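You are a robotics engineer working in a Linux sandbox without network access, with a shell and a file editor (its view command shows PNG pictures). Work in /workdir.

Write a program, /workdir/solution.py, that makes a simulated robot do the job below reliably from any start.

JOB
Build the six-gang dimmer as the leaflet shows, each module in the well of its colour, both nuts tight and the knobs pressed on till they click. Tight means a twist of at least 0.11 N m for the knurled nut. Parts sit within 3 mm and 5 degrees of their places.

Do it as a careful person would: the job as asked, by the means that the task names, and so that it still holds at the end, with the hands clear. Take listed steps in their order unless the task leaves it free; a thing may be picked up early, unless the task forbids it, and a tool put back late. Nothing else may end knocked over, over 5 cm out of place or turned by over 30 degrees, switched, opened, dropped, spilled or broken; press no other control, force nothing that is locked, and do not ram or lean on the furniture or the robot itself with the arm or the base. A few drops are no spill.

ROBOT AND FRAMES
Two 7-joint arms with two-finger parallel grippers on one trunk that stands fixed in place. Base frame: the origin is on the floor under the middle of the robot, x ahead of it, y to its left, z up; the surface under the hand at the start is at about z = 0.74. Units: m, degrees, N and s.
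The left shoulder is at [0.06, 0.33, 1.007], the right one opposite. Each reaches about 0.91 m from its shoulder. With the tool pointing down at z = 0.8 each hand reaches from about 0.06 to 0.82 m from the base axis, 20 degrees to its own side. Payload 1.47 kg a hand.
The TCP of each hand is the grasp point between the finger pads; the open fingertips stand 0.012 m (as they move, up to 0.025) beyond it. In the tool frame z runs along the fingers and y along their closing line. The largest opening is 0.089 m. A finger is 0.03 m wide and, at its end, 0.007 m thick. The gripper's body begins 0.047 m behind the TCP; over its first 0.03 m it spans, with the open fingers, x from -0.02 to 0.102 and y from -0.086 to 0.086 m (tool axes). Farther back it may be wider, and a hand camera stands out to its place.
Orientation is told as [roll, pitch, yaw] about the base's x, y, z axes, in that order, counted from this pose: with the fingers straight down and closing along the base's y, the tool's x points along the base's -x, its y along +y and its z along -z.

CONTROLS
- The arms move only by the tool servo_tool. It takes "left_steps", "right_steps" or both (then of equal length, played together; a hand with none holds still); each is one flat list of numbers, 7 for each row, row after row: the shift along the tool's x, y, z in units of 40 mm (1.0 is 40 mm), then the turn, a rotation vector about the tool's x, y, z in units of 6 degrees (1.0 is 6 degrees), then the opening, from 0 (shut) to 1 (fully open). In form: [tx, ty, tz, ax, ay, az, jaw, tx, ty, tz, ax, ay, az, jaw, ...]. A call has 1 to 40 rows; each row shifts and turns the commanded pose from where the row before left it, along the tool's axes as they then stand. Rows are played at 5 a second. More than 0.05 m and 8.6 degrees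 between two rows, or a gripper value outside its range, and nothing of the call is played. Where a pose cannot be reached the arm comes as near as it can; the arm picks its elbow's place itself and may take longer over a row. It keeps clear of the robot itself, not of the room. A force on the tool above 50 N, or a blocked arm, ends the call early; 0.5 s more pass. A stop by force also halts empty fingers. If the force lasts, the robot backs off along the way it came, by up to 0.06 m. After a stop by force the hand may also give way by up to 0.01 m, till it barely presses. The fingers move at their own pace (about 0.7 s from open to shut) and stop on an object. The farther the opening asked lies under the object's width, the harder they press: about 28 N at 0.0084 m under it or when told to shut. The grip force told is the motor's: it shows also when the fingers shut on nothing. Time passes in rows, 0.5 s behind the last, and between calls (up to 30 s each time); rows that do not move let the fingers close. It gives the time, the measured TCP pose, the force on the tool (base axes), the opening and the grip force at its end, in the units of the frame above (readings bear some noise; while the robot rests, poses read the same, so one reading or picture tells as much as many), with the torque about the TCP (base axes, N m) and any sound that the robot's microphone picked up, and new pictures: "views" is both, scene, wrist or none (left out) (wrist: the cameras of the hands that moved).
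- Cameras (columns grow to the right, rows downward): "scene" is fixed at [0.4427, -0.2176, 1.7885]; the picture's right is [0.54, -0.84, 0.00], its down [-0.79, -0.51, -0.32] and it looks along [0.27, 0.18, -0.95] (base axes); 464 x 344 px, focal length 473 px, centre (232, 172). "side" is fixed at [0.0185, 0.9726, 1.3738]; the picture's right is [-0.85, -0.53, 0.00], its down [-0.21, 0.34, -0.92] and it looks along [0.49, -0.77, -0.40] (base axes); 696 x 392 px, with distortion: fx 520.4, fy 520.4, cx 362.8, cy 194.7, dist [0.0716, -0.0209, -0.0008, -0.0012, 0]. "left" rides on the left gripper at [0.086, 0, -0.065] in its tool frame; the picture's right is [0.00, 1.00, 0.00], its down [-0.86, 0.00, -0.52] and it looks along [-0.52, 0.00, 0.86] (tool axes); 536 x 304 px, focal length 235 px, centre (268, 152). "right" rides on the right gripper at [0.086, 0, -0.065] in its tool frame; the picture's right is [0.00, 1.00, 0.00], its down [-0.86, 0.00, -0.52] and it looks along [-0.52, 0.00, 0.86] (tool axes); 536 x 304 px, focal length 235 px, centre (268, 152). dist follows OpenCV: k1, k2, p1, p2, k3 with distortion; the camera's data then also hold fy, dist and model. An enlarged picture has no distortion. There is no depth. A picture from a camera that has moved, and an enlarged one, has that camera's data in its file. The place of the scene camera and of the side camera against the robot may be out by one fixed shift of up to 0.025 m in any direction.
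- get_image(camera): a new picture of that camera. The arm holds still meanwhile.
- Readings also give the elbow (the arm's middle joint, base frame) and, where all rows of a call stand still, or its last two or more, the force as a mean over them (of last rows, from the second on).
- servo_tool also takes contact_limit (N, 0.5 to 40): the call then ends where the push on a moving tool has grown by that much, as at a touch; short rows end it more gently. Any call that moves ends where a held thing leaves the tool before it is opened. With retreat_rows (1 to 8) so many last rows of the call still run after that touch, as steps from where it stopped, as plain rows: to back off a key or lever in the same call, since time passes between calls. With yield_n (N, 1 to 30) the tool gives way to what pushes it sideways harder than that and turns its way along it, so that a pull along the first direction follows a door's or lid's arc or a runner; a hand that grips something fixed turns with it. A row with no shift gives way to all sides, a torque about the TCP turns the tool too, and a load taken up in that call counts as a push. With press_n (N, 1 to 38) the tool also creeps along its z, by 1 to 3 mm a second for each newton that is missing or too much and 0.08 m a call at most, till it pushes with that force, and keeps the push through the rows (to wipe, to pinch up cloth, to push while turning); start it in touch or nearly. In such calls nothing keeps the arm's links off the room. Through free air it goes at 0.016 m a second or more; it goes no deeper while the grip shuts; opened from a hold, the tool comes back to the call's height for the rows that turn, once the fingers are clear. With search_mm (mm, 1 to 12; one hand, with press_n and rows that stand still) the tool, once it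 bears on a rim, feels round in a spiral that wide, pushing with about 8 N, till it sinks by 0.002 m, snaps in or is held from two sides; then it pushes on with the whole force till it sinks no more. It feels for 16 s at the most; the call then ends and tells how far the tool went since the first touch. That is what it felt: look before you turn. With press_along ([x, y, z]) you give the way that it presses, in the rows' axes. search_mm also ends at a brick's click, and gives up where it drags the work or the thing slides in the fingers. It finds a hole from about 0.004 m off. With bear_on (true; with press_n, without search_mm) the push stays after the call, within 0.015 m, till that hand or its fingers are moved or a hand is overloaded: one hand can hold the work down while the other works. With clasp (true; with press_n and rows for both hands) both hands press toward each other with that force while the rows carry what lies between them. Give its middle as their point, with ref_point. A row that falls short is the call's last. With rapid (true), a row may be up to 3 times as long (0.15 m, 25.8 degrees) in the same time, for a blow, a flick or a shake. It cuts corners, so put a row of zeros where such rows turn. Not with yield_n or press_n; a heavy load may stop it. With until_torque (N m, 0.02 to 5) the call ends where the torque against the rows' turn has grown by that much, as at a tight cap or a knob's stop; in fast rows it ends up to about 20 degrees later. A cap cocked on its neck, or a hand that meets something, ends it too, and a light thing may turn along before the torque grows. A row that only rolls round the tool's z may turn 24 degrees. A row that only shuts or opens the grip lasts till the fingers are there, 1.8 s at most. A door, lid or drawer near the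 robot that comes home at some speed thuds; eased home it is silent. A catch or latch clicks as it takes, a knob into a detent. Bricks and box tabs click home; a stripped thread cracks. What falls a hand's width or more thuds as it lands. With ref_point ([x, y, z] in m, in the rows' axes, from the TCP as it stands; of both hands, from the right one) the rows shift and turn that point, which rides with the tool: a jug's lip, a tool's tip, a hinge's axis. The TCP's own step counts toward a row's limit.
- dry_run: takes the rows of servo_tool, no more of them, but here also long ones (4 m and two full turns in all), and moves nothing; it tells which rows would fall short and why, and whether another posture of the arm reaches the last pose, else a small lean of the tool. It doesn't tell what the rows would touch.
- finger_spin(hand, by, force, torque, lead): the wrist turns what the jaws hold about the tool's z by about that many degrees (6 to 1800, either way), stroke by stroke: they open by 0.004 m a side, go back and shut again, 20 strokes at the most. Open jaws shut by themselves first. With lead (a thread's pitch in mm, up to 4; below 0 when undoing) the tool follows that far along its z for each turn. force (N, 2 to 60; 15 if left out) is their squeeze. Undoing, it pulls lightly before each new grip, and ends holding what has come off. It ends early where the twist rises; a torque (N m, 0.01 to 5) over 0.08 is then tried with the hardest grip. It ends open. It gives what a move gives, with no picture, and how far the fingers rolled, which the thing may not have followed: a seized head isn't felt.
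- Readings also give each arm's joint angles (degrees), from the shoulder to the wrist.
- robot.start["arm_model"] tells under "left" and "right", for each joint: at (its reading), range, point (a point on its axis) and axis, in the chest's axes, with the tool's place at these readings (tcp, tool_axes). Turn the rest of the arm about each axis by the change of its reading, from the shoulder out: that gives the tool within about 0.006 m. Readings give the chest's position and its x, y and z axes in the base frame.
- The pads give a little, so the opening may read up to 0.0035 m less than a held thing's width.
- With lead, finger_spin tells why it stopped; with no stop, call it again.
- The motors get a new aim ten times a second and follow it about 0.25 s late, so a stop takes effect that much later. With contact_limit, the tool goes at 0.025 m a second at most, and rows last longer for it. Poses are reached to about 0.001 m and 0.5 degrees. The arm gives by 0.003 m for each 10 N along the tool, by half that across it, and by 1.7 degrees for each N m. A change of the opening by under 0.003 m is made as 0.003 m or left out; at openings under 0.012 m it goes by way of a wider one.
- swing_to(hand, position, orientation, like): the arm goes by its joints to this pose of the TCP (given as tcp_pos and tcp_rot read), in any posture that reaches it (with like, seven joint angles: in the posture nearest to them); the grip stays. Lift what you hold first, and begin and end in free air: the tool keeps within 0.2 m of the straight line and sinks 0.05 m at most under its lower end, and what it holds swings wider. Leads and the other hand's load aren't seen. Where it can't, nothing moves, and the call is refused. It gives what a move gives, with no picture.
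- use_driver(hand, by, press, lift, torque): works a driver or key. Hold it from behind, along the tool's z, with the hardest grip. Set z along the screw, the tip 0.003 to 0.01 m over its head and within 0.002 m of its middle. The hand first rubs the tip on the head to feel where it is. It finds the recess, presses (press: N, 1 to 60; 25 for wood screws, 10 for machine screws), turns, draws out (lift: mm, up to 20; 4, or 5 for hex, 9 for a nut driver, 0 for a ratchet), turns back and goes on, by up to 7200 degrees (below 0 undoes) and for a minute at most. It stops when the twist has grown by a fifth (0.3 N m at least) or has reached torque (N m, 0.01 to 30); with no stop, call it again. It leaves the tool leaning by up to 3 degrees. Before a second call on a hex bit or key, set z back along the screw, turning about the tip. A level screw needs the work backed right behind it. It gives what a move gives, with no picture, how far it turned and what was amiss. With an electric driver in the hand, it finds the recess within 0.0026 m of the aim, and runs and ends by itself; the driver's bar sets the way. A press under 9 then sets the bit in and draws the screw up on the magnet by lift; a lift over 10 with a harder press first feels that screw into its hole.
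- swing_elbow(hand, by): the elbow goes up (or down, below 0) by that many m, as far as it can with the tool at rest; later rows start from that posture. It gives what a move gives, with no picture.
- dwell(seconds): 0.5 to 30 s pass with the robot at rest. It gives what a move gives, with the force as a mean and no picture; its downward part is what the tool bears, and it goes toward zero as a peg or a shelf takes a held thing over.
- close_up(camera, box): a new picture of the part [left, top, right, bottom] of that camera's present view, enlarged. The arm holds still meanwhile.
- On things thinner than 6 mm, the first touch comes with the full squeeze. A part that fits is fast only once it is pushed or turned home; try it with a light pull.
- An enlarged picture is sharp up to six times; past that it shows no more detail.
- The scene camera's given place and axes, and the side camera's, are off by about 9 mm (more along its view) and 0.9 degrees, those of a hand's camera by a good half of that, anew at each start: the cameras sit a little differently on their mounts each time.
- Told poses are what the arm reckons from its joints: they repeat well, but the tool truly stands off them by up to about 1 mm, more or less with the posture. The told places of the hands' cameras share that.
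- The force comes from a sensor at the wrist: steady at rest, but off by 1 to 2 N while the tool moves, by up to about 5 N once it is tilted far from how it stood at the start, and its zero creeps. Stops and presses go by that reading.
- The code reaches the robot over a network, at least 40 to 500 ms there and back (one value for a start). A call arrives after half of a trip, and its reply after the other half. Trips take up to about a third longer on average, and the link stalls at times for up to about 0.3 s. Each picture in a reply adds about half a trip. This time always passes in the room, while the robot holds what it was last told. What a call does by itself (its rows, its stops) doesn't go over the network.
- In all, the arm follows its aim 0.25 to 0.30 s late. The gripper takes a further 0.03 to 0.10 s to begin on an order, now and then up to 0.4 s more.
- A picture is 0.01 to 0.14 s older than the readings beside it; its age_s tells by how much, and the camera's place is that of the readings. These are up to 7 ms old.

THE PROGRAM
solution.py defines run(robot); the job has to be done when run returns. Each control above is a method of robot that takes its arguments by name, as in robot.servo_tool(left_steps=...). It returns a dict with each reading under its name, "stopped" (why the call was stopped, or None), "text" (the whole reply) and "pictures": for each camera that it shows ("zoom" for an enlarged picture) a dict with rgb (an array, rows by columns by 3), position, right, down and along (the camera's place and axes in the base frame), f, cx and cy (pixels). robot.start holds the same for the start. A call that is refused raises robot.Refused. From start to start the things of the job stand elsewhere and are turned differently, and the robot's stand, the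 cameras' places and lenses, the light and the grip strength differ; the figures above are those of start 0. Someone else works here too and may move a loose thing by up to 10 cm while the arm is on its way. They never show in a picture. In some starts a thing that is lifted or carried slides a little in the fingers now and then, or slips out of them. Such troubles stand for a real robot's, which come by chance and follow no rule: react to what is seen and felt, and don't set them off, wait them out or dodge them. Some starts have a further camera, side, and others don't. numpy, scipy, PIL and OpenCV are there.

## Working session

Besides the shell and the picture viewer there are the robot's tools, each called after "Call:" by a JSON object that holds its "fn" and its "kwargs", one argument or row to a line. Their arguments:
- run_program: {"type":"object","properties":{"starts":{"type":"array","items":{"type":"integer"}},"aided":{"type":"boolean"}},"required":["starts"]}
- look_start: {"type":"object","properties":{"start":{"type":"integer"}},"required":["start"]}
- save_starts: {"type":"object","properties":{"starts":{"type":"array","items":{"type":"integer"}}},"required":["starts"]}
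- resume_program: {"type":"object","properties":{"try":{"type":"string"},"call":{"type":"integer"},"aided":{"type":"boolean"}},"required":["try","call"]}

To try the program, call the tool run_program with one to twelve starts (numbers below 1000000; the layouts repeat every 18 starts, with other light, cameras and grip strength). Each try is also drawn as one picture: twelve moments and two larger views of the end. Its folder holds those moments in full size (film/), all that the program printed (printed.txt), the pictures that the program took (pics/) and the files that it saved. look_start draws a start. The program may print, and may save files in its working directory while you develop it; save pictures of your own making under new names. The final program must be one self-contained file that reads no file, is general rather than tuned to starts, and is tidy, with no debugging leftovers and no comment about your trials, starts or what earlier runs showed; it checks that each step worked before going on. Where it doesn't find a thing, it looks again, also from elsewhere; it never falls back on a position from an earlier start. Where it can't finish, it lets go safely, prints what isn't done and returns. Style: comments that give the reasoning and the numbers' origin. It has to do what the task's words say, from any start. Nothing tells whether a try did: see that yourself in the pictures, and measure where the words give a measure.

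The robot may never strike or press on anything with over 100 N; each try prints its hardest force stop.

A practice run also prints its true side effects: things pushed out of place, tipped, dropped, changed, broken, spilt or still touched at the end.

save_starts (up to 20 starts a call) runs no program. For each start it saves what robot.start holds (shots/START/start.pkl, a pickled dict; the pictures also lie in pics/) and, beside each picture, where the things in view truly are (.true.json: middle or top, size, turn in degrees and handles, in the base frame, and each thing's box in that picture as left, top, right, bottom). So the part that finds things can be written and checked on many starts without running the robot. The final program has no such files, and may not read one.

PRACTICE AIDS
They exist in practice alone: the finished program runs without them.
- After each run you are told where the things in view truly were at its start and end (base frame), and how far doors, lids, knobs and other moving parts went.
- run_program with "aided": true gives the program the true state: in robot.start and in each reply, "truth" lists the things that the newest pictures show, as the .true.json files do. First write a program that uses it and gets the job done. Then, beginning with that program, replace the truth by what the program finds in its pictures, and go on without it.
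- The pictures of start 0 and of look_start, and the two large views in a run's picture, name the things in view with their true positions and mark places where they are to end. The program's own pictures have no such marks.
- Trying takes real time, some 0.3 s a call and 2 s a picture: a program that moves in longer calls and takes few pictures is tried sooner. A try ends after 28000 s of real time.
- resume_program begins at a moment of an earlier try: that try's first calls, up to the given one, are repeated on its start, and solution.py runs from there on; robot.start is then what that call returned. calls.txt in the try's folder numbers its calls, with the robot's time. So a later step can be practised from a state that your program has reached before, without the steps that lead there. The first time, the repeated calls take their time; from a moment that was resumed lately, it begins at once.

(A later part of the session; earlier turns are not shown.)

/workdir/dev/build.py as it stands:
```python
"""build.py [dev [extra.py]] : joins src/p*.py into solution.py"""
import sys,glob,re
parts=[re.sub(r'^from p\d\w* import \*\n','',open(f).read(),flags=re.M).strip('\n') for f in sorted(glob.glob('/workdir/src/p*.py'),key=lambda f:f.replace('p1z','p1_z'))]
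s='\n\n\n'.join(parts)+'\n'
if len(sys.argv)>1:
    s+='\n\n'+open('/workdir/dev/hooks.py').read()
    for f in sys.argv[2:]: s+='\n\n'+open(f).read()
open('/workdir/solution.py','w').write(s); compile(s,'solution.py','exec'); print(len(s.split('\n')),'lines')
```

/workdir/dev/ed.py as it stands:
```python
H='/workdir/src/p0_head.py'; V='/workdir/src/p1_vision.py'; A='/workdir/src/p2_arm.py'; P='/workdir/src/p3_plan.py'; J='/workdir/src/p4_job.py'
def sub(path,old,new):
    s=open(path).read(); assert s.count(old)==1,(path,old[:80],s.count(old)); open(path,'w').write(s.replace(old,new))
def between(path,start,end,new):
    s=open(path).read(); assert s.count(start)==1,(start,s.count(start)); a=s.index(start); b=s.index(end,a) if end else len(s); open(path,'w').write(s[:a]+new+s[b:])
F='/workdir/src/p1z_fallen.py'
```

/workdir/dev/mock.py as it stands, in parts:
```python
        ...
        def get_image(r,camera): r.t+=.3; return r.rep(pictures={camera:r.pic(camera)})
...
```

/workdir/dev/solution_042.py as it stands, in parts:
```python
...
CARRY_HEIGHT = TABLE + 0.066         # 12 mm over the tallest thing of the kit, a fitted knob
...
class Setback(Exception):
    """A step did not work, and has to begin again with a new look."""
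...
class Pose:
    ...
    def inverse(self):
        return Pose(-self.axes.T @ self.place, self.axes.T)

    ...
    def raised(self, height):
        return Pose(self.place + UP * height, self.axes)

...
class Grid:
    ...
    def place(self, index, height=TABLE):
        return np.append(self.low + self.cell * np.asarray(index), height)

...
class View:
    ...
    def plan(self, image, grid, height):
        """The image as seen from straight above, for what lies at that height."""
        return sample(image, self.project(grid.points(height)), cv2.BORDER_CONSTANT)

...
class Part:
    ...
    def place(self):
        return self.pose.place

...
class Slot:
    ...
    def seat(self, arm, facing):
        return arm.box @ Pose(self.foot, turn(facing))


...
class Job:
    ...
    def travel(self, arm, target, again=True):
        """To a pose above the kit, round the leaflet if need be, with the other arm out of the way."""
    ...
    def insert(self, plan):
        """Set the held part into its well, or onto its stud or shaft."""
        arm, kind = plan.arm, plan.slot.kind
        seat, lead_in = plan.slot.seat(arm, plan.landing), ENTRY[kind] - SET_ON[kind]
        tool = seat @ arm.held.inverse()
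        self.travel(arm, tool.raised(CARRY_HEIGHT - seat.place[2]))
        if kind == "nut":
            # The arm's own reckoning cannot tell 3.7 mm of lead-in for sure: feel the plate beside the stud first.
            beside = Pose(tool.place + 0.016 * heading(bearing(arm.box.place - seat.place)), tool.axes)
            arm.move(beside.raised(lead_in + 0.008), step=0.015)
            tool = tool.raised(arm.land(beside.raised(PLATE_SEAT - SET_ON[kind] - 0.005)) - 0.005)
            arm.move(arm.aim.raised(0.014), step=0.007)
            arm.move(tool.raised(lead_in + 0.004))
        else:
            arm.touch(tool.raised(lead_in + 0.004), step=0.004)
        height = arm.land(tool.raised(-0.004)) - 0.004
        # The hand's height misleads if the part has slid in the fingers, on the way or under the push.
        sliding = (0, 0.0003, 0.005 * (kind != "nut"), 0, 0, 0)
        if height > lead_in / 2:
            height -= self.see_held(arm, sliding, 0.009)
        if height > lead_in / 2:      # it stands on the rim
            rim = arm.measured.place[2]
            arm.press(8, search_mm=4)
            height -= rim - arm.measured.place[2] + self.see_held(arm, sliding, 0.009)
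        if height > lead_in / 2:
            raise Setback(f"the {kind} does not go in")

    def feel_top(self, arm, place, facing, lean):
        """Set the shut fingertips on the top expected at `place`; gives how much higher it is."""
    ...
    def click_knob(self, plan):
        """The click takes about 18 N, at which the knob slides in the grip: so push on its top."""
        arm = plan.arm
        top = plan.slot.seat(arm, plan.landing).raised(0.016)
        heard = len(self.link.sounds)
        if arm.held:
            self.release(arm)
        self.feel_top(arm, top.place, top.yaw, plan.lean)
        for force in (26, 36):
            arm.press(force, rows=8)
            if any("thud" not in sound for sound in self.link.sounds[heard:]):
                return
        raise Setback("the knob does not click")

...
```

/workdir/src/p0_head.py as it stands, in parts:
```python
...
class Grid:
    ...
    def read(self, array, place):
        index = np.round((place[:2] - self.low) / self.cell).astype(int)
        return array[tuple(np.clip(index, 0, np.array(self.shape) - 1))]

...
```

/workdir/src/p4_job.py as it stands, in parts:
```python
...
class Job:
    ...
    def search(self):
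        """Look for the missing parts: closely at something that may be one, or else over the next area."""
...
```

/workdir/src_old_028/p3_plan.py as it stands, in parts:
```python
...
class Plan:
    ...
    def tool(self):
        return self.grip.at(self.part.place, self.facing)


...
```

View /workdir/runs/042_start900011/probe_right.png

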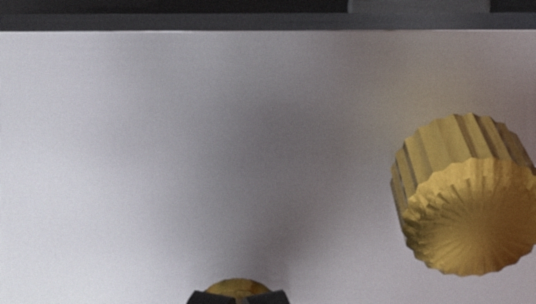

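View /workdir/runs/042_start900011/film.png

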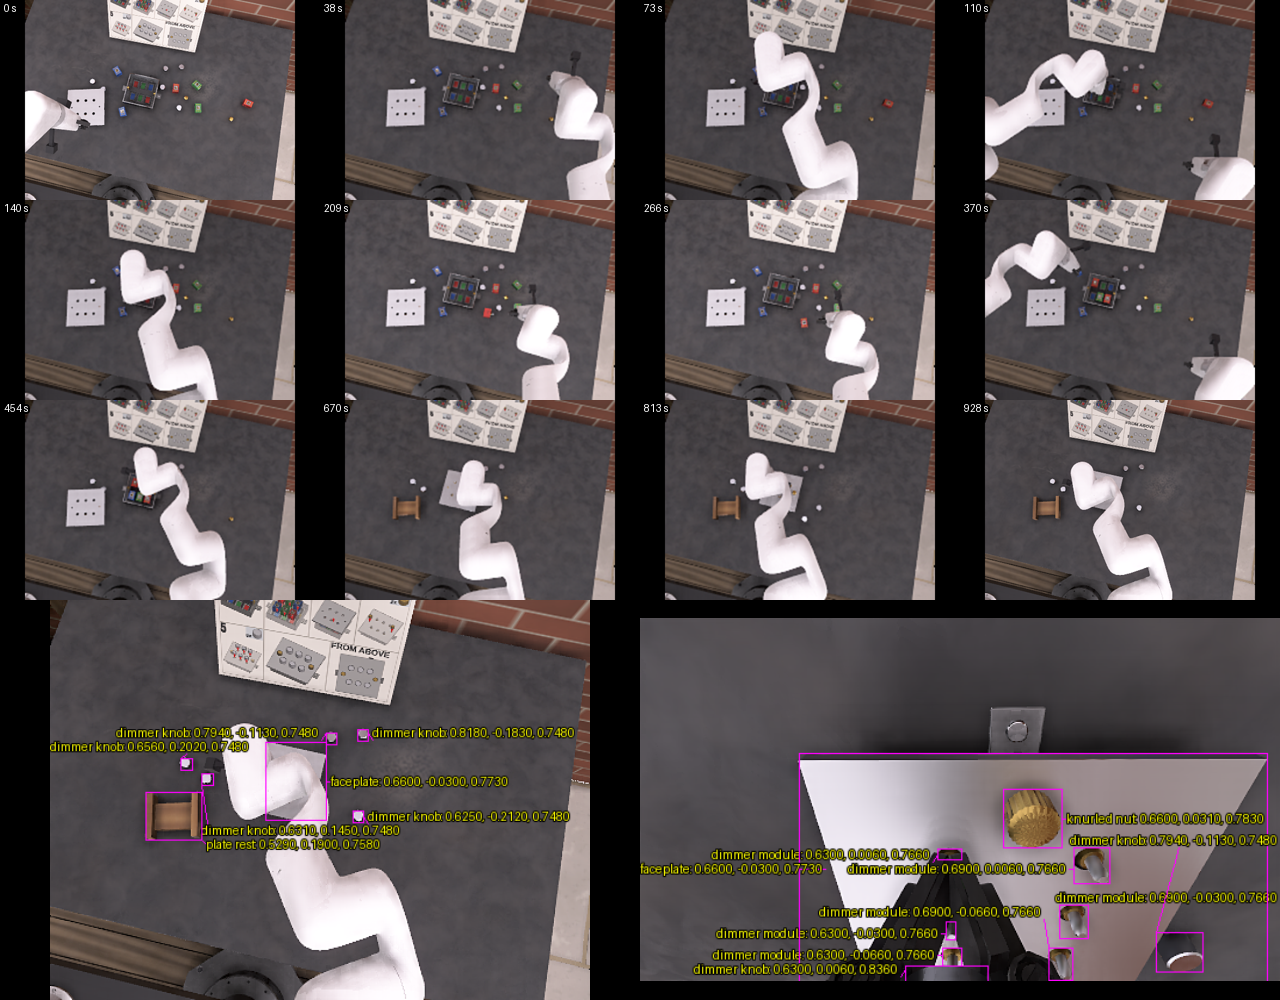

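```bash
cd /workdir && cat > solution.py <<'EOF'
import numpy as np
def run(robot):
    s = robot.start
    print([l for l in s["text"].splitlines() if "right_" in l or "stopped" in l or "heard" in l])
    r = robot.get_image(camera="right")
    print([(t["centre"], t["tilt"]) for t in r["truth"] if "knob" in t["name"] and t["centre"][2] > 0.75])
EOF
grep -n "knob\b" src/p3_plan.py | head -20; sed -n 1,75p src/p3_plan.py
```

```text
59:    "knob": grips(0.024, 0.004, 20),
72:    "knob": [(0.024, ROUND, 0.008, (6, 4, 2)), (0.016, AXIAL, 0.008, (6, 3, -2))],
234:            elif known.kind == "knob" and not known.sure:      # half hidden, a module's or nut's bright top passes for one
253:        self.parts[:0] = [Part("knob", Pose(place)) for place in places[gaps > 0.012][3::-1]]
from p2_arm import *

# ---------------------------------------------------------------------------------- planning

HAND_BODY = np.vstack([
    block((-0.02, 0.102), (-0.086, 0.086), (-0.077, -0.047), 0.016),     # as the robot's data give it
    block((-0.06, 0.105), (-0.06, 0.06), (-0.16, -0.072), 0.02),         # motor and camera
    block((-0.135, 0.045), (-0.06, 0.06), (-0.31, -0.19), 0.03),         # the wrist's last joints
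])


class Jaws:
    """The hand, open by `room` more than a part's width. `points` fill it and its fingers' way, in the tool's frame."""

    def __init__(self, width, room=0.012):
        self.width, self.opening, self.tip = width, width + room, fingertip(width)
        sections = ((0.007, 0, 0.008, 0.005), (0.012, 0.008, 0.038, 0.008), (0.036, 0.038, 0.075, 0.012))
        finger = np.vstack([block((-0.015, 0.015), (width / 2, self.opening / 2 + thickness),
                                  (self.tip - far, self.tip - near), spacing) for thickness, near, far, spacing in sections])
        self.points = np.vstack([finger, finger * (1, -1, 1), HAND_BODY])


class Grip(Jaws):
    """A way to hold a standing part of that width, with the fingers' lowest corner `height` over its foot.

    `tool` is the tool's pose in a frame at the foot whose x is the way the hand faces. `facings`
    count from the part's own x. `inserts` tells whether the part can be fitted with this grip.
    """

    def __init__(self, width, height, lean=0, shift=0.0, facings=range(0, 360, 15), inserts=False, cost=0, room=0.012):
        super().__init__(width, room)
        self.lean, self.facings, self.inserts = lean, facings, inserts
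        self.cost = cost + lean / 20 + abs(shift) / 0.007
        axes = tool_axes(0, lean)
        # For the pad to cover the part, the finger's corner is at its middle with 45 degrees of lean, and past it with more.
        place = -axes @ (shift - 0.015 * lean / 45, 0, self.tip)
        place[2] = height - (axes @ (-0.015, 0, self.tip))[2]
        self.tool = Pose(place, axes)

    def at(self, place, facing):
        return Pose(place, turn(facing)) @ self.tool


def grips(width, height, inserting_lean, **options):
    """Upright first; each 10 degrees of lean add some 40 mm of reach, and a shift gets past a neighbour."""
    ways = [(0, 0.0), (0, 0.007), (0, -0.007), (10, 0.0), (20, 0.0), (35, 0.0), (45, 0.0), (55, 0.0)]
    return [Grip(width, height, lean, shift, inserts=lean <= inserting_lean, **options) for lean, shift in ways]


# In the box there is room for the fingers only at a module's ends, and above the wells' 9 mm walls.
# Its sides will do to fetch it nearer. At the edge of the reach so will its shaft, which the jaws squeeze out
# unless their corners are well past it, or its near end, which they turn straight if it is 15 degrees askew.
# A nut is spun about the tool's axis, so it is fitted upright.
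GRIPS = {
    "module": grips(0.038, 0.016, 20, facings=(0, 180)) + grips(0.027, 0.016, -1, facings=(90, 270))
    + [Grip(0.006, 0.037, lean, -0.005, cost=3) for lean in (20, 45, 55)]
    + [Grip(width, 0.006, 55, 0.033, (side + askew, side + askew + 180), cost=abs(askew) / 15, room=0.022)
       for width, side in ((0.038, 0), (0.027, 90)) for askew in (-15, 0, 15)],
    "knob": grips(0.024, 0.004, 20),
    "nut": grips(0.018, 0.003, 0),
}
# The plate is wider than the hand opens: a corner of each finger goes 5 mm into its two middle holes.
PLATE_GRIP = Grip(0.051, -0.005, 45, facings=(0, 180))
PLATE_GRIP.points = HAND_BODY

# Holds on a part that lies anyhow: the width, the closing directions and the middle of the hold in the
# part's frame, and how deep between the fingers that middle may lie.
ROUND, AXIAL = [heading(angle) for angle in range(0, 360, 15)], [UP, -UP]
HOLDS = {
    "module": [(0.038, ROUND[6::12], 0.015, (8, 3, -3, -8)), (0.027, ROUND[::12], 0.015, (8, 3, -3, -8)),
               (0.045, AXIAL, 0.0225, (8, 5))],
    "knob": [(0.024, ROUND, 0.008, (6, 4, 2)), (0.016, AXIAL, 0.008, (6, 3, -2))],
    "nut": [(0.018, ROUND, 0.0068, (5, 3, 1.5)), (0.0135, AXIAL, 0.0068, (5, 2, -1, -3))],
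}
LEANS = (-30, -15, 0, 15, 30, 45, 55)      # past these the camera or the wrist comes near the table
```

Call:
{"fn": "resume_program", "kwargs": {
  "try": "runs/039_start900011",
  "call": 361,
  "aided": true
}}

```text
start 900011: the program ran to its end; ended at 920 s after 1 calls; force stops 0; side effects: dim knob3 is still touched; picture: runs/043_start900011/film.png
truly, at the start (base frame, m): dimmer module middle [0.549, 0.029, 0.762], turned -61.0 degrees; dimmer module middle [0.641, -0.296, 0.762], turned 103.0 degrees; dimmer module middle [0.708, -0.179, 0.762], turned 97.0 degrees; dimmer module middle [0.713, -0.511, 0.762], turned -12.0 degrees; dimmer module middle [0.746, -0.27, 0.762], turned -32.0 degrees; dimmer module middle [0.728, 0.103, 0.762], turned 134.0 degrees; faceplate middle [0.529, 0.19, 0.775], turned -75.0 degrees; knurled nut middle [0.678, -0.235, 0.747], turned -136.0 degrees; knurled nut middle [0.629, -0.451, 0.747], turned 101.0 degrees; dimmer knob middle [0.818, -0.183, 0.748], turned 44.0 degrees; dimmer knob middle [0.625, -0.212, 0.748], turned 49.0 degrees; dimmer knob middle [0.794, -0.113, 0.748], turned -114.0 degrees; dimmer knob middle [0.702, -0.118, 0.748], turned -32.0 degrees; dimmer knob middle [0.656, 0.202, 0.748], turned -90.0 degrees; dimmer knob middle [0.631, 0.145, 0.748], turned -153.0 degrees; plate rest middle [0.529, 0.19, 0.758], turned -75.0 degrees
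truly, at the end (base frame, m): dimmer module middle [0.69, -0.066, 0.766], turned -90.0 degrees; dimmer module middle [0.69, -0.03, 0.766], turned -90.0 degrees; dimmer module middle [0.63, -0.066, 0.766], turned 90.0 degrees; dimmer module middle [0.69, 0.006, 0.766], turned -90.0 degrees; dimmer module middle [0.63, -0.03, 0.766], turned 90.0 degrees; dimmer module middle [0.63, 0.006, 0.766], turned 90.0 degrees; faceplate middle [0.66, -0.03, 0.773], turned -90.0 degrees; knurled nut middle [0.66, 0.031, 0.783], turned -79.0 degrees; knurled nut middle [0.66, -0.091, 0.783], turned -170.0 degrees; dimmer knob middle [0.818, -0.183, 0.748], turned 44.0 degrees; dimmer knob middle [0.625, -0.212, 0.748], turned 49.0 degrees; dimmer knob middle [0.794, -0.113, 0.748], turned -114.0 degrees; dimmer knob middle [0.56, -0.161, 0.86], turned -21.0 degrees; dimmer knob middle [0.656, 0.202, 0.748], turned -90.0 degrees; dimmer knob middle [0.631, 0.145, 0.748], turned -153.0 degrees; plate rest middle [0.529, 0.19, 0.758], turned -75.0 degrees
['right_tcp_pos: [0.5605, -0.1611, 0.8349]', 'right_tcp_rot: [-0.2, -0.1, -164.9]', 'right_force: [-0.7, -0.1, 0.1]', 'right_mean force: [-0.65, -0.1, 0.18]', 'right_wrist_torque: [-0.01, -0.11, 0.0]', 'right_grip_width: 0.0213', 'right_grasp_force: 20.2', 'right_joint angles: [13.7, 20.6, 5.3, 113.3, -2.3, 46.3, 5.1]', 'right_elbow: [0.207, -0.2889, 1.2629]']
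[([0.56, -0.161, 0.86], 0)]
```

```bash
cd /workdir; cp dev/solution_042.py solution.py; cat dev/lim.py | head -80; ls dev; ls runs | awk -F_ '{print $1}' | uniq -c | tail -15; ls runs/03[5-8]*/log.txt | wc -l
```

```text
STATE['limit']=3500
at.py
build.py
c1.py
d1.py
d1a.py
d1b.py
dl.py
ds.py
e1.py
e10.py
e11.py
e12.py
e13.py
e14.py
e15.py
e2.py
e3.py
e4.py
e5.py
e6.py
e7.py
e8.py
e9.py
ed.py
f1.py
f2.py
f3.py
f4.py
f5.py
f6.py
f7.py
fit0.py
fit1.py
fit2.py
fit3.py
fit4.py
he.npy
hooks.py
lay.py
lg.sh
lim.py
loc.py
mk.sh
mk2.sh
mock.py
mont.py
off.py
sab.py
sab2.py
sab3.py
show.py
solution_039.py
solution_042.py
t1.py
t10.py
t11.py
t12.py
t13.py
t14.py
t15.py
t16.py
t17.py
t18.py
t19.py
t2.py
t20.py
t21.py
t22.py
t23.py
t24.py
t25.py
t26.py
t27.py
t28.py
t29.py
t3.py
t30.py
t31.py
t32.py
t33.py
t4.py
t5.py
t6.py
t7.py
t8.py
t9.py
v2.npy
x1.py
x2.py
x3.py
xl2.py
xlib.py
     12 025
      4 026
      4 027
     10 028
      4 033
      4 034
      8 035
      6 036
      3 037
      4 038
     12 039
      1 040
      1 041
      1 042
      1 043
20
```

```bash
cd /workdir && cat dev/hooks.py | head -120; grep -hE "LAND|FEEL|HELD" runs/038_start*/log.txt | head -60
```

```text
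# ---- development hooks
import pickle, traceback, functools, time
LOG, PICS, STACK, STATE = [], [], [], {}
def _r(v, n=1, k=1000): return np.round(np.asarray(v, float) * k, n).tolist()
def log(*a):
    LOG.append('%6.1f %s %s' % (STATE['link'].readings['time_s'] if 'link' in STATE else 0, '/'.join(STACK[-2:]), ' '.join(str(x) for x in a)))
def _trace(cls, name):
    f = getattr(cls, name)
    @functools.wraps(f)
    def g(*a, **k):
        STACK.append(name)
        try: return f(*a, **k)
        except Setback as e:
            if not getattr(e, 'seen', 0): log('SETBACK', e); e.seen = 1
            raise
        finally: STACK.pop()
    setattr(cls, name, g)
for _n, _f in list(vars(Job).items()):
    if callable(_f) and _n not in ('__init__', 'build', 'step', 'stage', 'unfitted', 'open_slots', 'fit_next', 'finish'): _trace(Job, _n)
_call = Link.call
def call(self, control, **k):
    STATE['link'] = self
    r = _call(self, control, **k)
    if r.get('truth'): STATE['truth'] = r['truth']
    if 'time_s' in r and control != 'get_image':
        h = k.get('hand') or ('left' if 'left_steps' in k else 'right')
        extra = [l[:230] for l in r['text'].split('\n') if not l.startswith(('time_s', 'left_', 'right_', 'chest', 'truth')) and 'joints allow' not in l]
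        o = {a: b for a, b in k.items() if not a.endswith('steps') and a not in ('hand', 'like', 'position', 'orientation', 'press_along')}
        log('#%d' % STATE.get('n', 0), h[0], control[:5], len(k.get(h + '_steps', ())) // 7, o or '', _r(r[h + '_tcp_pos']), r[h + '_tcp_rot'], 'F', r[h + '_force'], 'w', _r(r[h + '_grip_width']), [round(q) for q in r[h + '_joint angles']], extra or '')
    STATE['n'] = STATE.get('n', 0) + 1
    return r
Link.call = call
_vinit = View.__init__
def vinit(self, arm, picture):
    _vinit(self, arm, picture); self.index = len(PICS)
    d = {k: v for k, v in picture.items() if k != 'rgb'}
    d.update(png=cv2.imencode('.png', np.asarray(picture['rgb'])[..., ::-1])[1], tag='/'.join(STACK), hand=arm.name, tcp=(arm.measured.place, arm.measured.axes), width=arm.width,
             truth=STATE.get('truth'), held=arm.held and (arm.held.place, arm.held.axes), time=arm.link.readings['time_s'], fits=[])
    PICS.append(d)
    if hasattr(arm, 'camera'): d['slip'] = (arm.measured @ arm.camera).change_to(self.told)
View.__init__ = vinit
_fit = fit
def fit(kind, view, start, spread, reach=0.003):
    p, q = _fit(kind, view, start, spread, reach); d = start.inverse() @ p
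    PICS[view.index]['fits'].append(dict(kind=kind, start=(start.place, start.axes), pose=(p.place, p.axes), q=q))
    log('FIT', view.index, kind, 'q %.2f' % q, _r(p.place), 'yaw %.1f' % p.yaw, 'd', _r(d.place), _r(np.degrees(rotation_vector(d.axes)), 1, 1)); return p, q
_solve = solve_mount
def solve_mount(s, box):
    m, b, e = _solve(s, box); log('MOUNT', _r(m[:3]), _r(np.degrees(m[3:]), 2, 1), 'box', _r(b.place), '%.2f' % b.yaw, 'rms', _r(e, 2), len(s)); return m, b, e
_best = Bench.best
def best(self, plans, margin=0.002):
    t = time.process_time(); p = _best(self, plans, margin)
    if STACK[-1:] != ['inspect']: log('PARTS', [(q.kind[0] + (q.colour or ' ')[0].strip() + '?' * (not q.sure), *_r(q.place[:2], 0)) for q in self.parts])
    if p: log('PLAN', p.arm.name, p.part and (p.part.kind, p.part.colour, _r(p.part.middle), round(p.part.pose.tilt)), 'lean %.0f>%d' % (np.degrees(np.arcsin(p.tool.axes[2, 0])), p.lean), 'w', p.grip.width, round(p.grip.opening, 3), 'facing %.0f cost %.1f' % (p.arm.facing(p.tool), p.cost), 'clear', _r(self.clearance(p.tool(p.grip.points), p.part)), p.slot and _r(p.slot.foot[:2]), p.landing, 'cpu %.1f' % (time.process_time() - t))
    else: log('PLAN none')
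    return p
Bench.best = best
_locate = locate
def locate(kind, colour, views, near, reach, things):
    s, p = _locate(kind, colour, views, near, reach, things)
    if p is None: return s, p
    PICS[views[0].index].setdefault('located', []).append(dict(kind=kind, colour=colour, score=s, pose=(p.place, p.axes), n=len(views), near=near, reach=reach, things=[(k, q.place, q.axes) for k, q in things]))
    log('LOCATE', views[0].index, kind, colour, '%.2f' % s, _r(p(UP * BODIES[kind][1])), 'tilt %.0f' % p.tilt, 'near', _r(near, 0), reach); return s, p
_recount = Bench.recount
def recount(self, views):
    _recount(self, views); log('RECOUNT', views[0].index, self.missing(), [(q.kind[0] + (q.colour or ' ')[0].strip(), *_r(q.place[:2], 0)) for q in self.parts if not q.sure])
Bench.recount = recount
_park = Job.park
def park(self, arm):
    if self.link.readings['time_s'] > STATE.get('limit', 3000) and not STATE.get('over'): STATE['over'] = 1; raise TimeoutError
    return _park(self, arm)
Job.park = park
def main(job): job.build()
def run(robot):
    job = None
    try:
        job = Job(robot); main(job)
    except Exception: print(traceback.format_exc()[-1500:])
    finally:
        open('log.txt', 'w').write('\n'.join(LOG) + '\n')
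        arms = {a.name: dict(mount=a.mount, camera=(a.camera.place, a.camera.axes), box=a.box and (a.box.place, a.box.axes)) for a in job.arms} if job else {}
        pickle.dump(dict(pics=PICS, arms=arms, truth=robot.start.get('truth')), open('data.pkl', 'wb'))
        print('t=%.0f cpu=%.0f pics=%d' % (STATE['link'].readings['time_s'], time.process_time(), len(PICS)))
```

```bash
cd /workdir && cat > dev/t34.py <<'EOF'
import glob, re, numpy as np, collections
rows=[]
for f in sorted(glob.glob('runs/03[3-8]*/log.txt')):
    L=open(f).read().splitlines(); plan=None; last=None
    for i,l in enumerate(L):
        if ' PLAN ' in l and 'none' not in l: plan=l
        m=re.search(r'#\d+ (\w) (\w+) \d+ (\{.*?\} )?\s*\[([^\]]*)\] \[([^\]]*)\] F \[([^\]]*)\] w ([\d.]+)',l)
        if not m: continue
        tag=l.split()[1]
        z=float(m.group(4).split(',')[2]); w=float(m.group(7))
        if tag.endswith('/insert'): last=(z,w); 
        if tag=='click_knob/feel_top' and 'contact_limit' in l and plan and last:
            lean=re.search(r'lean (\S+)',plan).group(1)
            rows.append((lean,last[0],last[1],z,'stopped' in l,f[5:18],l.split()[0])); last=None
by=collections.defaultdict(list)
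for r in rows: by[r[0].split('>')[1]].append(r)
for k,v in by.items():
    a=np.array([r[1:4] for r in v]); print(k,len(v))
    for j,n in enumerate(('land z','w','feel z')): print('  ',n,np.percentile(a[:,j],[0,2,10,50,90,98,100]).round(1))
    med=np.median(a,0)
    for r in v:
        if abs(r[1]-med[0])>2 or abs(r[3]-med[2])>2: print('    ',r)
EOF
python dev/t34.py; grep -hE "take/see_held FIT" runs/03[3-8]*/log.txt | awk '{print $5, $7}' | python -c "
import sys,collections,numpy as np
d=collections.defaultdict(list)
for l in sys.stdin: k,q=l.split(); d[k].append(float(q))
for k,v in d.items(): print(k,len(v),np.percentile(v,[0,2,10,50,90]))"; grep -hE "insert/see_held FIT" runs/0[23]*/log.txt | cut -c1-150 | head -30
```

```text
0 82
   land z [806.1 806.6 807.  807.8 809.1 822.6 825.6]
   w [13.6 14.1 23.  23.2 23.6 23.8 23.8]
   feel z [818.5 818.8 819.2 819.8 820.2 820.4 820.5]
     ('0>0', 825.6, 14.4, 818.5, True, '035_start232/', '1770.8')
     ('0>0', 823.3, 13.6, 820.2, True, '036_start270/', '2456.5')
     ('0>0', 822.1, 13.7, 819.3, True, '038_start286/', '1564.7')
10 22
   land z [808.9 809.  809.1 810.2 812.1 812.5 812.8]
   w [23.  23.  23.1 23.2 23.8 23.8 23.8]
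   feel z [820.8 821.1 821.5 821.8 822.2 822.3 822.3]
     ('10>10', 812.8, 23.2, 821.6, True, '038_start280/', '1517.3')
20 18
   land z [810.8 810.9 811.1 812.3 817.8 827.7 827.9]
   w [13.5 13.6 20.2 23.4 23.7 23.8 23.8]
   feel z [819.3 819.6 821.4 823.  823.7 823.9 823.9]
     ('20>20', 827.2, 13.5, 820.1, True, '035_start216/', '1405.4')
     ('20>20', 827.9, 13.7, 819.3, True, '036_start113/', '2016.9')
module 205 [0.04   0.5296 0.89   0.95   0.97  ]
knob 187 [0.29   0.4788 0.69   0.87   0.98  ]
nut 76 [0.    0.335 0.425 0.6   0.895]
 106.1 insert/see_held FIT 26 module q 0.87 [641.2, -16.5, 804.9] yaw -89.7 d [1.3, -1.5, 0.0] [0.0, 0.0, 0.0]
 142.4 insert/see_held FIT 30 module q 0.94 [579.0, 19.8, 808.2] yaw 90.4 d [-0.1, -0.8, 0.1] [0.0, 0.0, 0.0]
 170.4 insert/see_held FIT 34 module q 0.88 [641.3, 18.6, 806.2] yaw 89.9 d [-0.6, -0.8, 0.3] [0.0, 0.0, 0.0]
 195.7 insert/see_held FIT 38 module q 0.95 [581.3, 55.3, 805.7] yaw 89.9 d [1.2, -0.9, 0.3] [0.0, 0.0, 0.0]
 222.9 insert/see_held FIT 42 module q 0.95 [640.0, 54.1, 806.9] yaw 90.1 d [-0.7, -0.8, 0.3] [0.0, 0.0, 0.0]
 252.0 insert/see_held FIT 46 module q 0.94 [580.6, -18.3, 806.4] yaw 90.0 d [-0.8, -0.8, 0.2] [0.0, 0.0, 0.0]
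 179.9 insert/see_held FIT 48 module q 0.19 [581.0, 122.4, 805.9] yaw 93.7 d [0.4, 0.7, -0.1] [0.0, 0.0, 0.0]
 205.9 insert/see_held FIT 51 module q 0.20 [583.6, 84.1, 805.4] yaw 93.3 d [-1.3, 0.8, -0.0] [0.0, 0.0, 0.0]
 233.5 insert/see_held FIT 54 module q 0.33 [576.7, 158.4, 805.4] yaw 93.6 d [1.2, 1.8, -0.2] [0.0, 0.0, 0.0]
 273.2 insert/see_held FIT 59 module q 0.25 [581.1, 121.7, 805.3] yaw 93.5 d [0.3, 0.4, -0.0] [0.0, 0.0, 0.0]
 299.4 insert/see_held FIT 62 module q 0.22 [583.3, 87.0, 804.8] yaw 93.6 d [0.7, 0.2, -0.0] [0.0, 0.0, 0.0]
 328.3 insert/see_held FIT 65 module q 0.40 [576.6, 158.1, 805.7] yaw 93.7 d [0.5, 1.8, -0.3] [0.0, 0.0, 0.0]
 379.4 insert/see_held FIT 71 module q 0.16 [640.3, 81.3, 803.8] yaw -92.6 d [3.3, 0.1, -0.1] [0.0, 0.0, 0.0]
 408.7 insert/see_held FIT 76 module q 0.15 [641.4, 81.2, 805.7] yaw -92.5 d [3.8, 0.3, -0.0] [0.0, 0.0, 0.0]
 462.4 insert/see_held FIT 81 module q 0.21 [583.5, 87.2, 804.0] yaw 93.8 d [1.0, 0.1, -0.0] [0.0, 0.0, 0.0]
 486.1 insert/see_held FIT 84 module q 0.28 [581.5, 87.7, 804.5] yaw 93.5 d [1.5, 1.7, -0.1] [0.0, 0.0, 0.0]
 181.7 insert/see_held FIT 48 module q 0.95 [581.3, -41.6, 805.5] yaw 90.3 d [0.8, 1.3, 0.3] [0.0, 0.0, 0.0]
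 232.7 insert/see_held FIT 51 module q 0.95 [581.0, -79.1, 806.2] yaw 90.6 d [0.1, 1.4, 0.2] [0.0, 0.0, 0.0]
 281.9 insert/see_held FIT 54 module q 0.48 [581.4, -40.0, 804.1] yaw 90.5 d [3.1, 0.9, -0.1] [0.0, 0.0, 0.0]
 318.6 insert/see_held FIT 58 module q 0.95 [582.1, -78.5, 805.3] yaw 90.3 d [0.5, 1.4, 0.2] [0.0, 0.0, 0.0]
 373.0 insert/see_held FIT 61 module q 0.94 [642.2, -42.0, 805.5] yaw 90.3 d [1.3, 1.4, 0.1] [0.0, 0.0, 0.0]
 397.1 insert/see_held FIT 65 module q 0.97 [642.0, -44.1, 805.3] yaw 90.4 d [-0.5, 1.4, 0.1] [0.0, 0.0, 0.0]
 443.9 insert/see_held FIT 68 module q 0.95 [581.6, -42.3, 806.1] yaw 90.3 d [0.9, 1.4, 0.2] [0.0, 0.0, 0.0]
 491.5 insert/see_held FIT 71 module q 0.72 [581.4, -75.3, 805.1] yaw 90.5 d [3.3, 1.0, -0.3] [0.0, 0.0, 0.0]
 528.9 insert/see_held FIT 75 module q 0.95 [581.8, -78.0, 803.0] yaw 90.3 d [0.9, 1.3, 0.3] [0.0, 0.0, 0.0]
 595.9 insert/see_held FIT 80 module q 0.95 [641.1, -44.1, 806.0] yaw 90.3 d [-0.4, 1.3, 0.0] [0.0, 0.0, 0.0]
 640.8 insert/see_held FIT 83 module q 0.44 [641.3, -39.4, 805.2] yaw 90.2 d [4.2, 0.8, -0.0] [0.0, 0.0, 0.0]
 121.6 insert/see_held FIT 30 module q 0.27 [587.6, 26.6, 805.1] yaw 99.1 d [-2.5, 0.6, -0.0] [0.0, 0.0, 0.0]
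 151.5 insert/see_held FIT 33 module q 0.20 [582.6, 63.2, 805.0] yaw 99.1 d [-2.5, 0.5, 0.0] [0.0, 0.0, 0.0]
 195.9 insert/see_held FIT 38 module q 0.10 [588.9, 26.6, 805.5] yaw 99.1 d [-2.8, -0.0, 0.0] [0.0, 0.0, 0.0]
```

```bash
cd /workdir && cat > dev/t35.py <<'EOF'
import glob, re, numpy as np, collections
by=collections.defaultdict(list)
for f in sorted(glob.glob('runs/02[5-8]*/log.txt')+glob.glob('runs/03[3-8]*/log.txt')):
    L=open(f).read().splitlines(); plan=None; w0=None; ws=[]
    for i,l in enumerate(L):
        if ' PLAN ' in l and 'none' not in l: plan=l
        m=re.search(r'#\d+ (\w) (\w+) \d+ (\{.*?\} )?\s*\[([^\]]*)\] \[([^\]]*)\] F \[([^\]]*)\] w ([\d.]+)',l)
        if 'SETBACK' in l or 'SABOT' in l: w0=None
        if not m: continue
        tag=l.split()[1]; w=float(m.group(7))
        if tag=='fetch/take': w0=w; ws=[]; n=0; continue
        if w0 and tag.endswith('/insert'):
            k=re.search(r"\('(\w+)'",plan).group(1)
            by[k].append((ws[-1]-w0 if ws else 0, w-w0, w0, f[5:20], l.split()[0])); w0=None
        elif w0: ws.append(w)
for k,v in by.items():
    a=np.array([r[:3] for r in v]); print(k,len(v))
    for j,n in enumerate(('after travel','first insert call','w0')): print('  ',n,np.percentile(a[:,j],[0,1,5,50,95,99,100]).round(1))
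    for r in v:
        if abs(r[0])>0.8 or abs(r[1])>0.8: print('    ',r)
EOF
python dev/t35.py
```

```text
module 161
   after travel [-0.4  0.   0.   0.   0.   0.   0. ]
   first insert call [-10.5  -0.2   0.    0.    3.9   4.    4.1]
   w0 [37.8 37.8 37.9 38.1 38.2 38.3 38.4]
     (0.0, -10.500000000000004, 38.2, '033_start107/lo', '464.6')
     (0.0, 4.100000000000001, 38.1, '035_start246/lo', '193.3')
     (0.0, 3.8999999999999986, 38.1, '035_start272/lo', '355.9')
     (0.0, 3.8999999999999986, 38.1, '035_start272/lo', '775.2')
     (0.0, 3.8999999999999986, 38.1, '035_start272/lo', '1450.4')
     (0.0, 4.100000000000001, 37.9, '035_start274/lo', '188.2')
     (0.0, 3.8999999999999986, 38.1, '038_start283/lo', '260.4')
     (0.0, 3.8999999999999986, 38.1, '038_start283/lo', '610.7')
     (0.0, 4.0, 38.0, '038_start286/lo', '168.0')
     (0.0, 4.0, 38.0, '038_start286/lo', '306.5')
nut 46
   after travel [-1.8 -1.   0.   0.   0.   0.   0. ]
   first insert call [-1.8 -1.   0.   0.   0.   4.   4. ]
   w0 [17.5 17.5 17.5 17.6 18.  18.  18. ]
     (-1.8000000000000007, -1.8000000000000007, 17.6, '035_start232/lo', '1336.9')
     (0.0, 4.0, 17.6, '036_start251/lo', '996.4')
     (0.0, 4.0, 18.0, '036_start270/lo', '951.0')
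knob 129
   after travel [-0.6  0.   0.   0.   0.   0.   0. ]
   first insert call [-0.6  0.   0.   0.   0.   4.5  4.5]
   w0 [23.  23.  23.  23.2 23.8 23.8 23.8]
     (0.0, 4.0, 23.5, '035_start216/lo', '1333.4')
     (0.0, 4.399999999999999, 23.0, '035_start232/lo', '1663.2')
     (0.0, 4.5, 23.2, '036_start113/lo', '1956.4')
     (0.0, 4.0, 23.6, '036_start270/lo', '2377.1')
     (0.0, 4.5, 23.1, '038_start286/lo', '1493.3')
```

```bash
cd /workdir && awk '$1>1322 && $1<1375' runs/035_start232/log.txt | cut -c1-210
```

```text
1325.5 fetch/take #512 r servo 17 {'contact_limit': 5} [638.7, -238.8, 768.1] [0.0, 0.0, -164.9] F [-0.3, 0.1, 0.1] w 29.5 [-12, 40, 25, 99, -22, 46, 8] 
1327.2 fetch/take #513 r servo 2  [638.6, -238.9, 768.3] [0.0, 0.0, -164.9] F [-0.4, 0.1, 0.1] w 17.6 [-12, 40, 25, 99, -22, 46, 8] 
1327.2 take/see_held FIT 186 nut q 0.63 [639.7, -239.3, 740.0] yaw 15.1 d [0.3, 0.1, 0.0] [0.0, 0.0, 0.0]
1330.9 travel/rise #515 r servo 8  [639.0, -238.9, 833.7] [0.0, 0.0, -164.9] F [-0.4, 0.3, -0.2] w 17.6 [-14, 33, 27, 98, -18, 53, 5] 
1334.7 insert/travel #516 r servo 13  [609.5, -141.1, 834.2] [0.1, -0.1, -90.0] F [-0.4, -0.2, -0.4] w 15.8 [-16, 37, 42, 98, -30, 56, -52] 
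1336.9 fetch/insert #517 r servo 5  [609.1, -125.2, 821.3] [0.1, -0.1, -90.1] F [-0.3, 0.0, -0.2] w 15.8 [-13, 39, 41, 97, -31, 55, -50] 
1341.2 fetch/insert #518 r servo 15 {'contact_limit': 4.0} [609.6, -125.1, 801.8] [0.1, -0.1, -90.1] F [-0.2, 0.0, 0.5] w 15.8 [-12, 41, 40, 98, -32, 53, -50] ["stopped in row 15 (right hand): the force on the 
1342.9 fetch/insert #519 r servo 3 {'press_n': 5} [609.6, -125.1, 801.7] [0.1, -0.1, -90.0] F [-2.9, -1.7, 5.7] w 15.8 [-12, 41, 40, 98, -32, 53, -50] 
1345.3 fetch/insert #520 r servo 6  [609.4, -125.1, 812.1] [0.1, -0.1, -90.1] F [-0.4, 0.0, -0.5] w 15.8 [-13, 40, 40, 97, -31, 54, -50] 
1347.3 fetch/insert #521 r servo 4  [609.4, -141.0, 815.1] [0.1, -0.1, -90.5] F [-0.6, 0.3, -0.3] w 15.8 [-15, 39, 41, 99, -30, 54, -51] 
1350.1 fetch/insert #522 r servo 8 {'contact_limit': 4.0} [609.1, -141.2, 802.9] [0.1, -0.1, -90.5] F [-0.3, -0.1, -0.3] w 15.8 [-14, 40, 40, 99, -31, 52, -51] 
1369.2 fetch/tighten_nut #523 r finge 0 {'by': 360, 'force': 15, 'torque': 0.13, 'lead': 0.8} [609.8, -140.5, 803.5] [0.1, -0.2, 89.3] F [-0.4, -0.2, -0.1] w 25.2 [29, 33, -12, 100, 9, 48, 104] ['fingers rolled
1372.3 fetch/tighten_nut #524 r servo 10  [610.0, -140.3, 803.1] [0.2, -0.4, -90.0] F [-0.4, -0.1, 0.1] w 25.2 [1, 35, 21, 100, -17, 49, -60] 
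1373.9 fetch/tighten_nut #525 r servo 2 {'contact_limit': 4.0} [609.2, -140.5, 803.9] [0.2, -0.4, -90.3] F [-0.2, 0.1, -0.1] w 25.2 [1, 34, 21, 100, -16, 49, -60] 
```

```bash
cd /workdir && awk '$1>1368 && $1<1560' runs/035_start232/log.txt | grep -E "SETBACK|SABOT|RECOUNT|LOCATE|PLAN |finge" | cut -c1-330 | head -14
```

```text
1369.2 fetch/tighten_nut #523 r finge 0 {'by': 360, 'force': 15, 'torque': 0.13, 'lead': 0.8} [609.8, -140.5, 803.5] [0.1, -0.2, 89.3] F [-0.4, -0.2, -0.1] w 25.2 [29, 33, -12, 100, 9, 48, 104] ['fingers rolled: 360.0', 'strokes: 3']
1424.5 fetch/tighten_nut #526 r finge 0 {'by': 900, 'force': 15, 'torque': 0.13, 'lead': 0.8} [610.1, -140.2, 801.7] [0.6, -0.2, 89.8] F [-0.2, -0.1, -0.3] w 26.3 [30, 34, -13, 100, 10, 48, 102] ['fingers rolled: 900.0', 'strokes: 6']
1480.6 fetch/tighten_nut #529 r finge 0 {'by': 900, 'force': 15, 'torque': 0.13, 'lead': 0.8} [610.1, -141.4, 802.2] [0.7, -0.1, 89.4] F [-0.1, 0.3, -0.4] w 26.3 [30, 34, -14, 99, 10, 49, 103] ['fingers rolled: 900.0', 'strokes: 6']
1511.2 fetch/tighten_nut #532 r finge 0 {'by': 900, 'force': 15, 'torque': 0.13, 'lead': 0.8} [609.8, -140.7, 803.9] [0.1, 0.3, 169.0] F [-0.1, 0.3, -0.4] w 26.3 [18, 32, 1, 100, -1, 47, 31] ['fingers rolled: 262.0', 'strokes: 4', 'stopped: the twist at the wrist rose to the torque asked for']
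1530.0 fetch/tighten_nut #535 r finge 0 {'by': 60, 'force': 15, 'torque': 0.17, 'lead': 0.8} [609.8, -141.0, 803.9] [-0.2, -0.2, -153.6] F [0.1, 0.3, -0.6] w 27.7 [12, 33, 8, 100, -6, 48, -4] ['fingers rolled: 60.0', 'strokes: 2']
1545.0 fetch PLAN right ('knob', None, [720.0, -538.0, 748.0], 0) lean 0>0 w 0.024 0.036 facing -15 cost 0.6 clear 134.9 [35.6, 30.0] 0 cpu 0.1
1549.7 fetch PLAN right ('knob', None, [723.5, -538.2, 748.0], 0) lean 0>0 w 0.024 0.036 facing -15 cost 0.9 clear 135.1 [35.6, 30.0] 0 cpu 0.0
```

```bash
cd /workdir/dev && cp -r ../src ../src_old_043 && cat > e16.py <<'EOF'
from ed import *
sub(J, '''        tool = seat @ arm.held.inverse()
        self.travel(arm, tool.raised(CARRY_HEIGHT - seat.place[2]))
        if kind == "nut":''', '''        tool, width = seat @ arm.held.inverse(), arm.width
        self.travel(arm, tool.raised(CARRY_HEIGHT - seat.place[2]))
        if arm.width < width - 0.0012:      # the fingers close in by some 2 mm on a part that creeps off the pads
            raise Setback(f"the {kind} has shifted in the fingers")
        if kind == "nut":''')
sub(J, '''        self.feel_top(arm, top.place, top.yaw, plan.lean)
        for force''', '''        if self.feel_top(arm, top.place, top.yaw, plan.lean) < -0.0035:      # the bare shaft's tip is 6 mm lower
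            raise Setback("no knob is felt on the shaft")
        for force''')
EOF
python e16.py && cd .. && python dev/build.py && diff solution.py dev/solution_042.py; python -c "import ast;ast.parse(open('solution.py').read())"; awk 'length>128' solution.py | wc -l; cp solution.py dev/solution_044.py
```

```text
1887 lines
1598c1598
<         tool, width = seat @ arm.held.inverse(), arm.width
---
>         tool = seat @ arm.held.inverse()
1600,1601d1599
<         if arm.width < width - 0.0012:      # the fingers close in by some 2 mm on a part that creeps off the pads
<             raise Setback(f"the {kind} has shifted in the fingers")
1666,1667c1664
<         if self.feel_top(arm, top.place, top.yaw, plan.lean) < -0.0035:      # the bare shaft's tip is 6 mm lower
<             raise Setback("no knob is felt on the shaft")
---
>         self.feel_top(arm, top.place, top.yaw, plan.lean)
0
```

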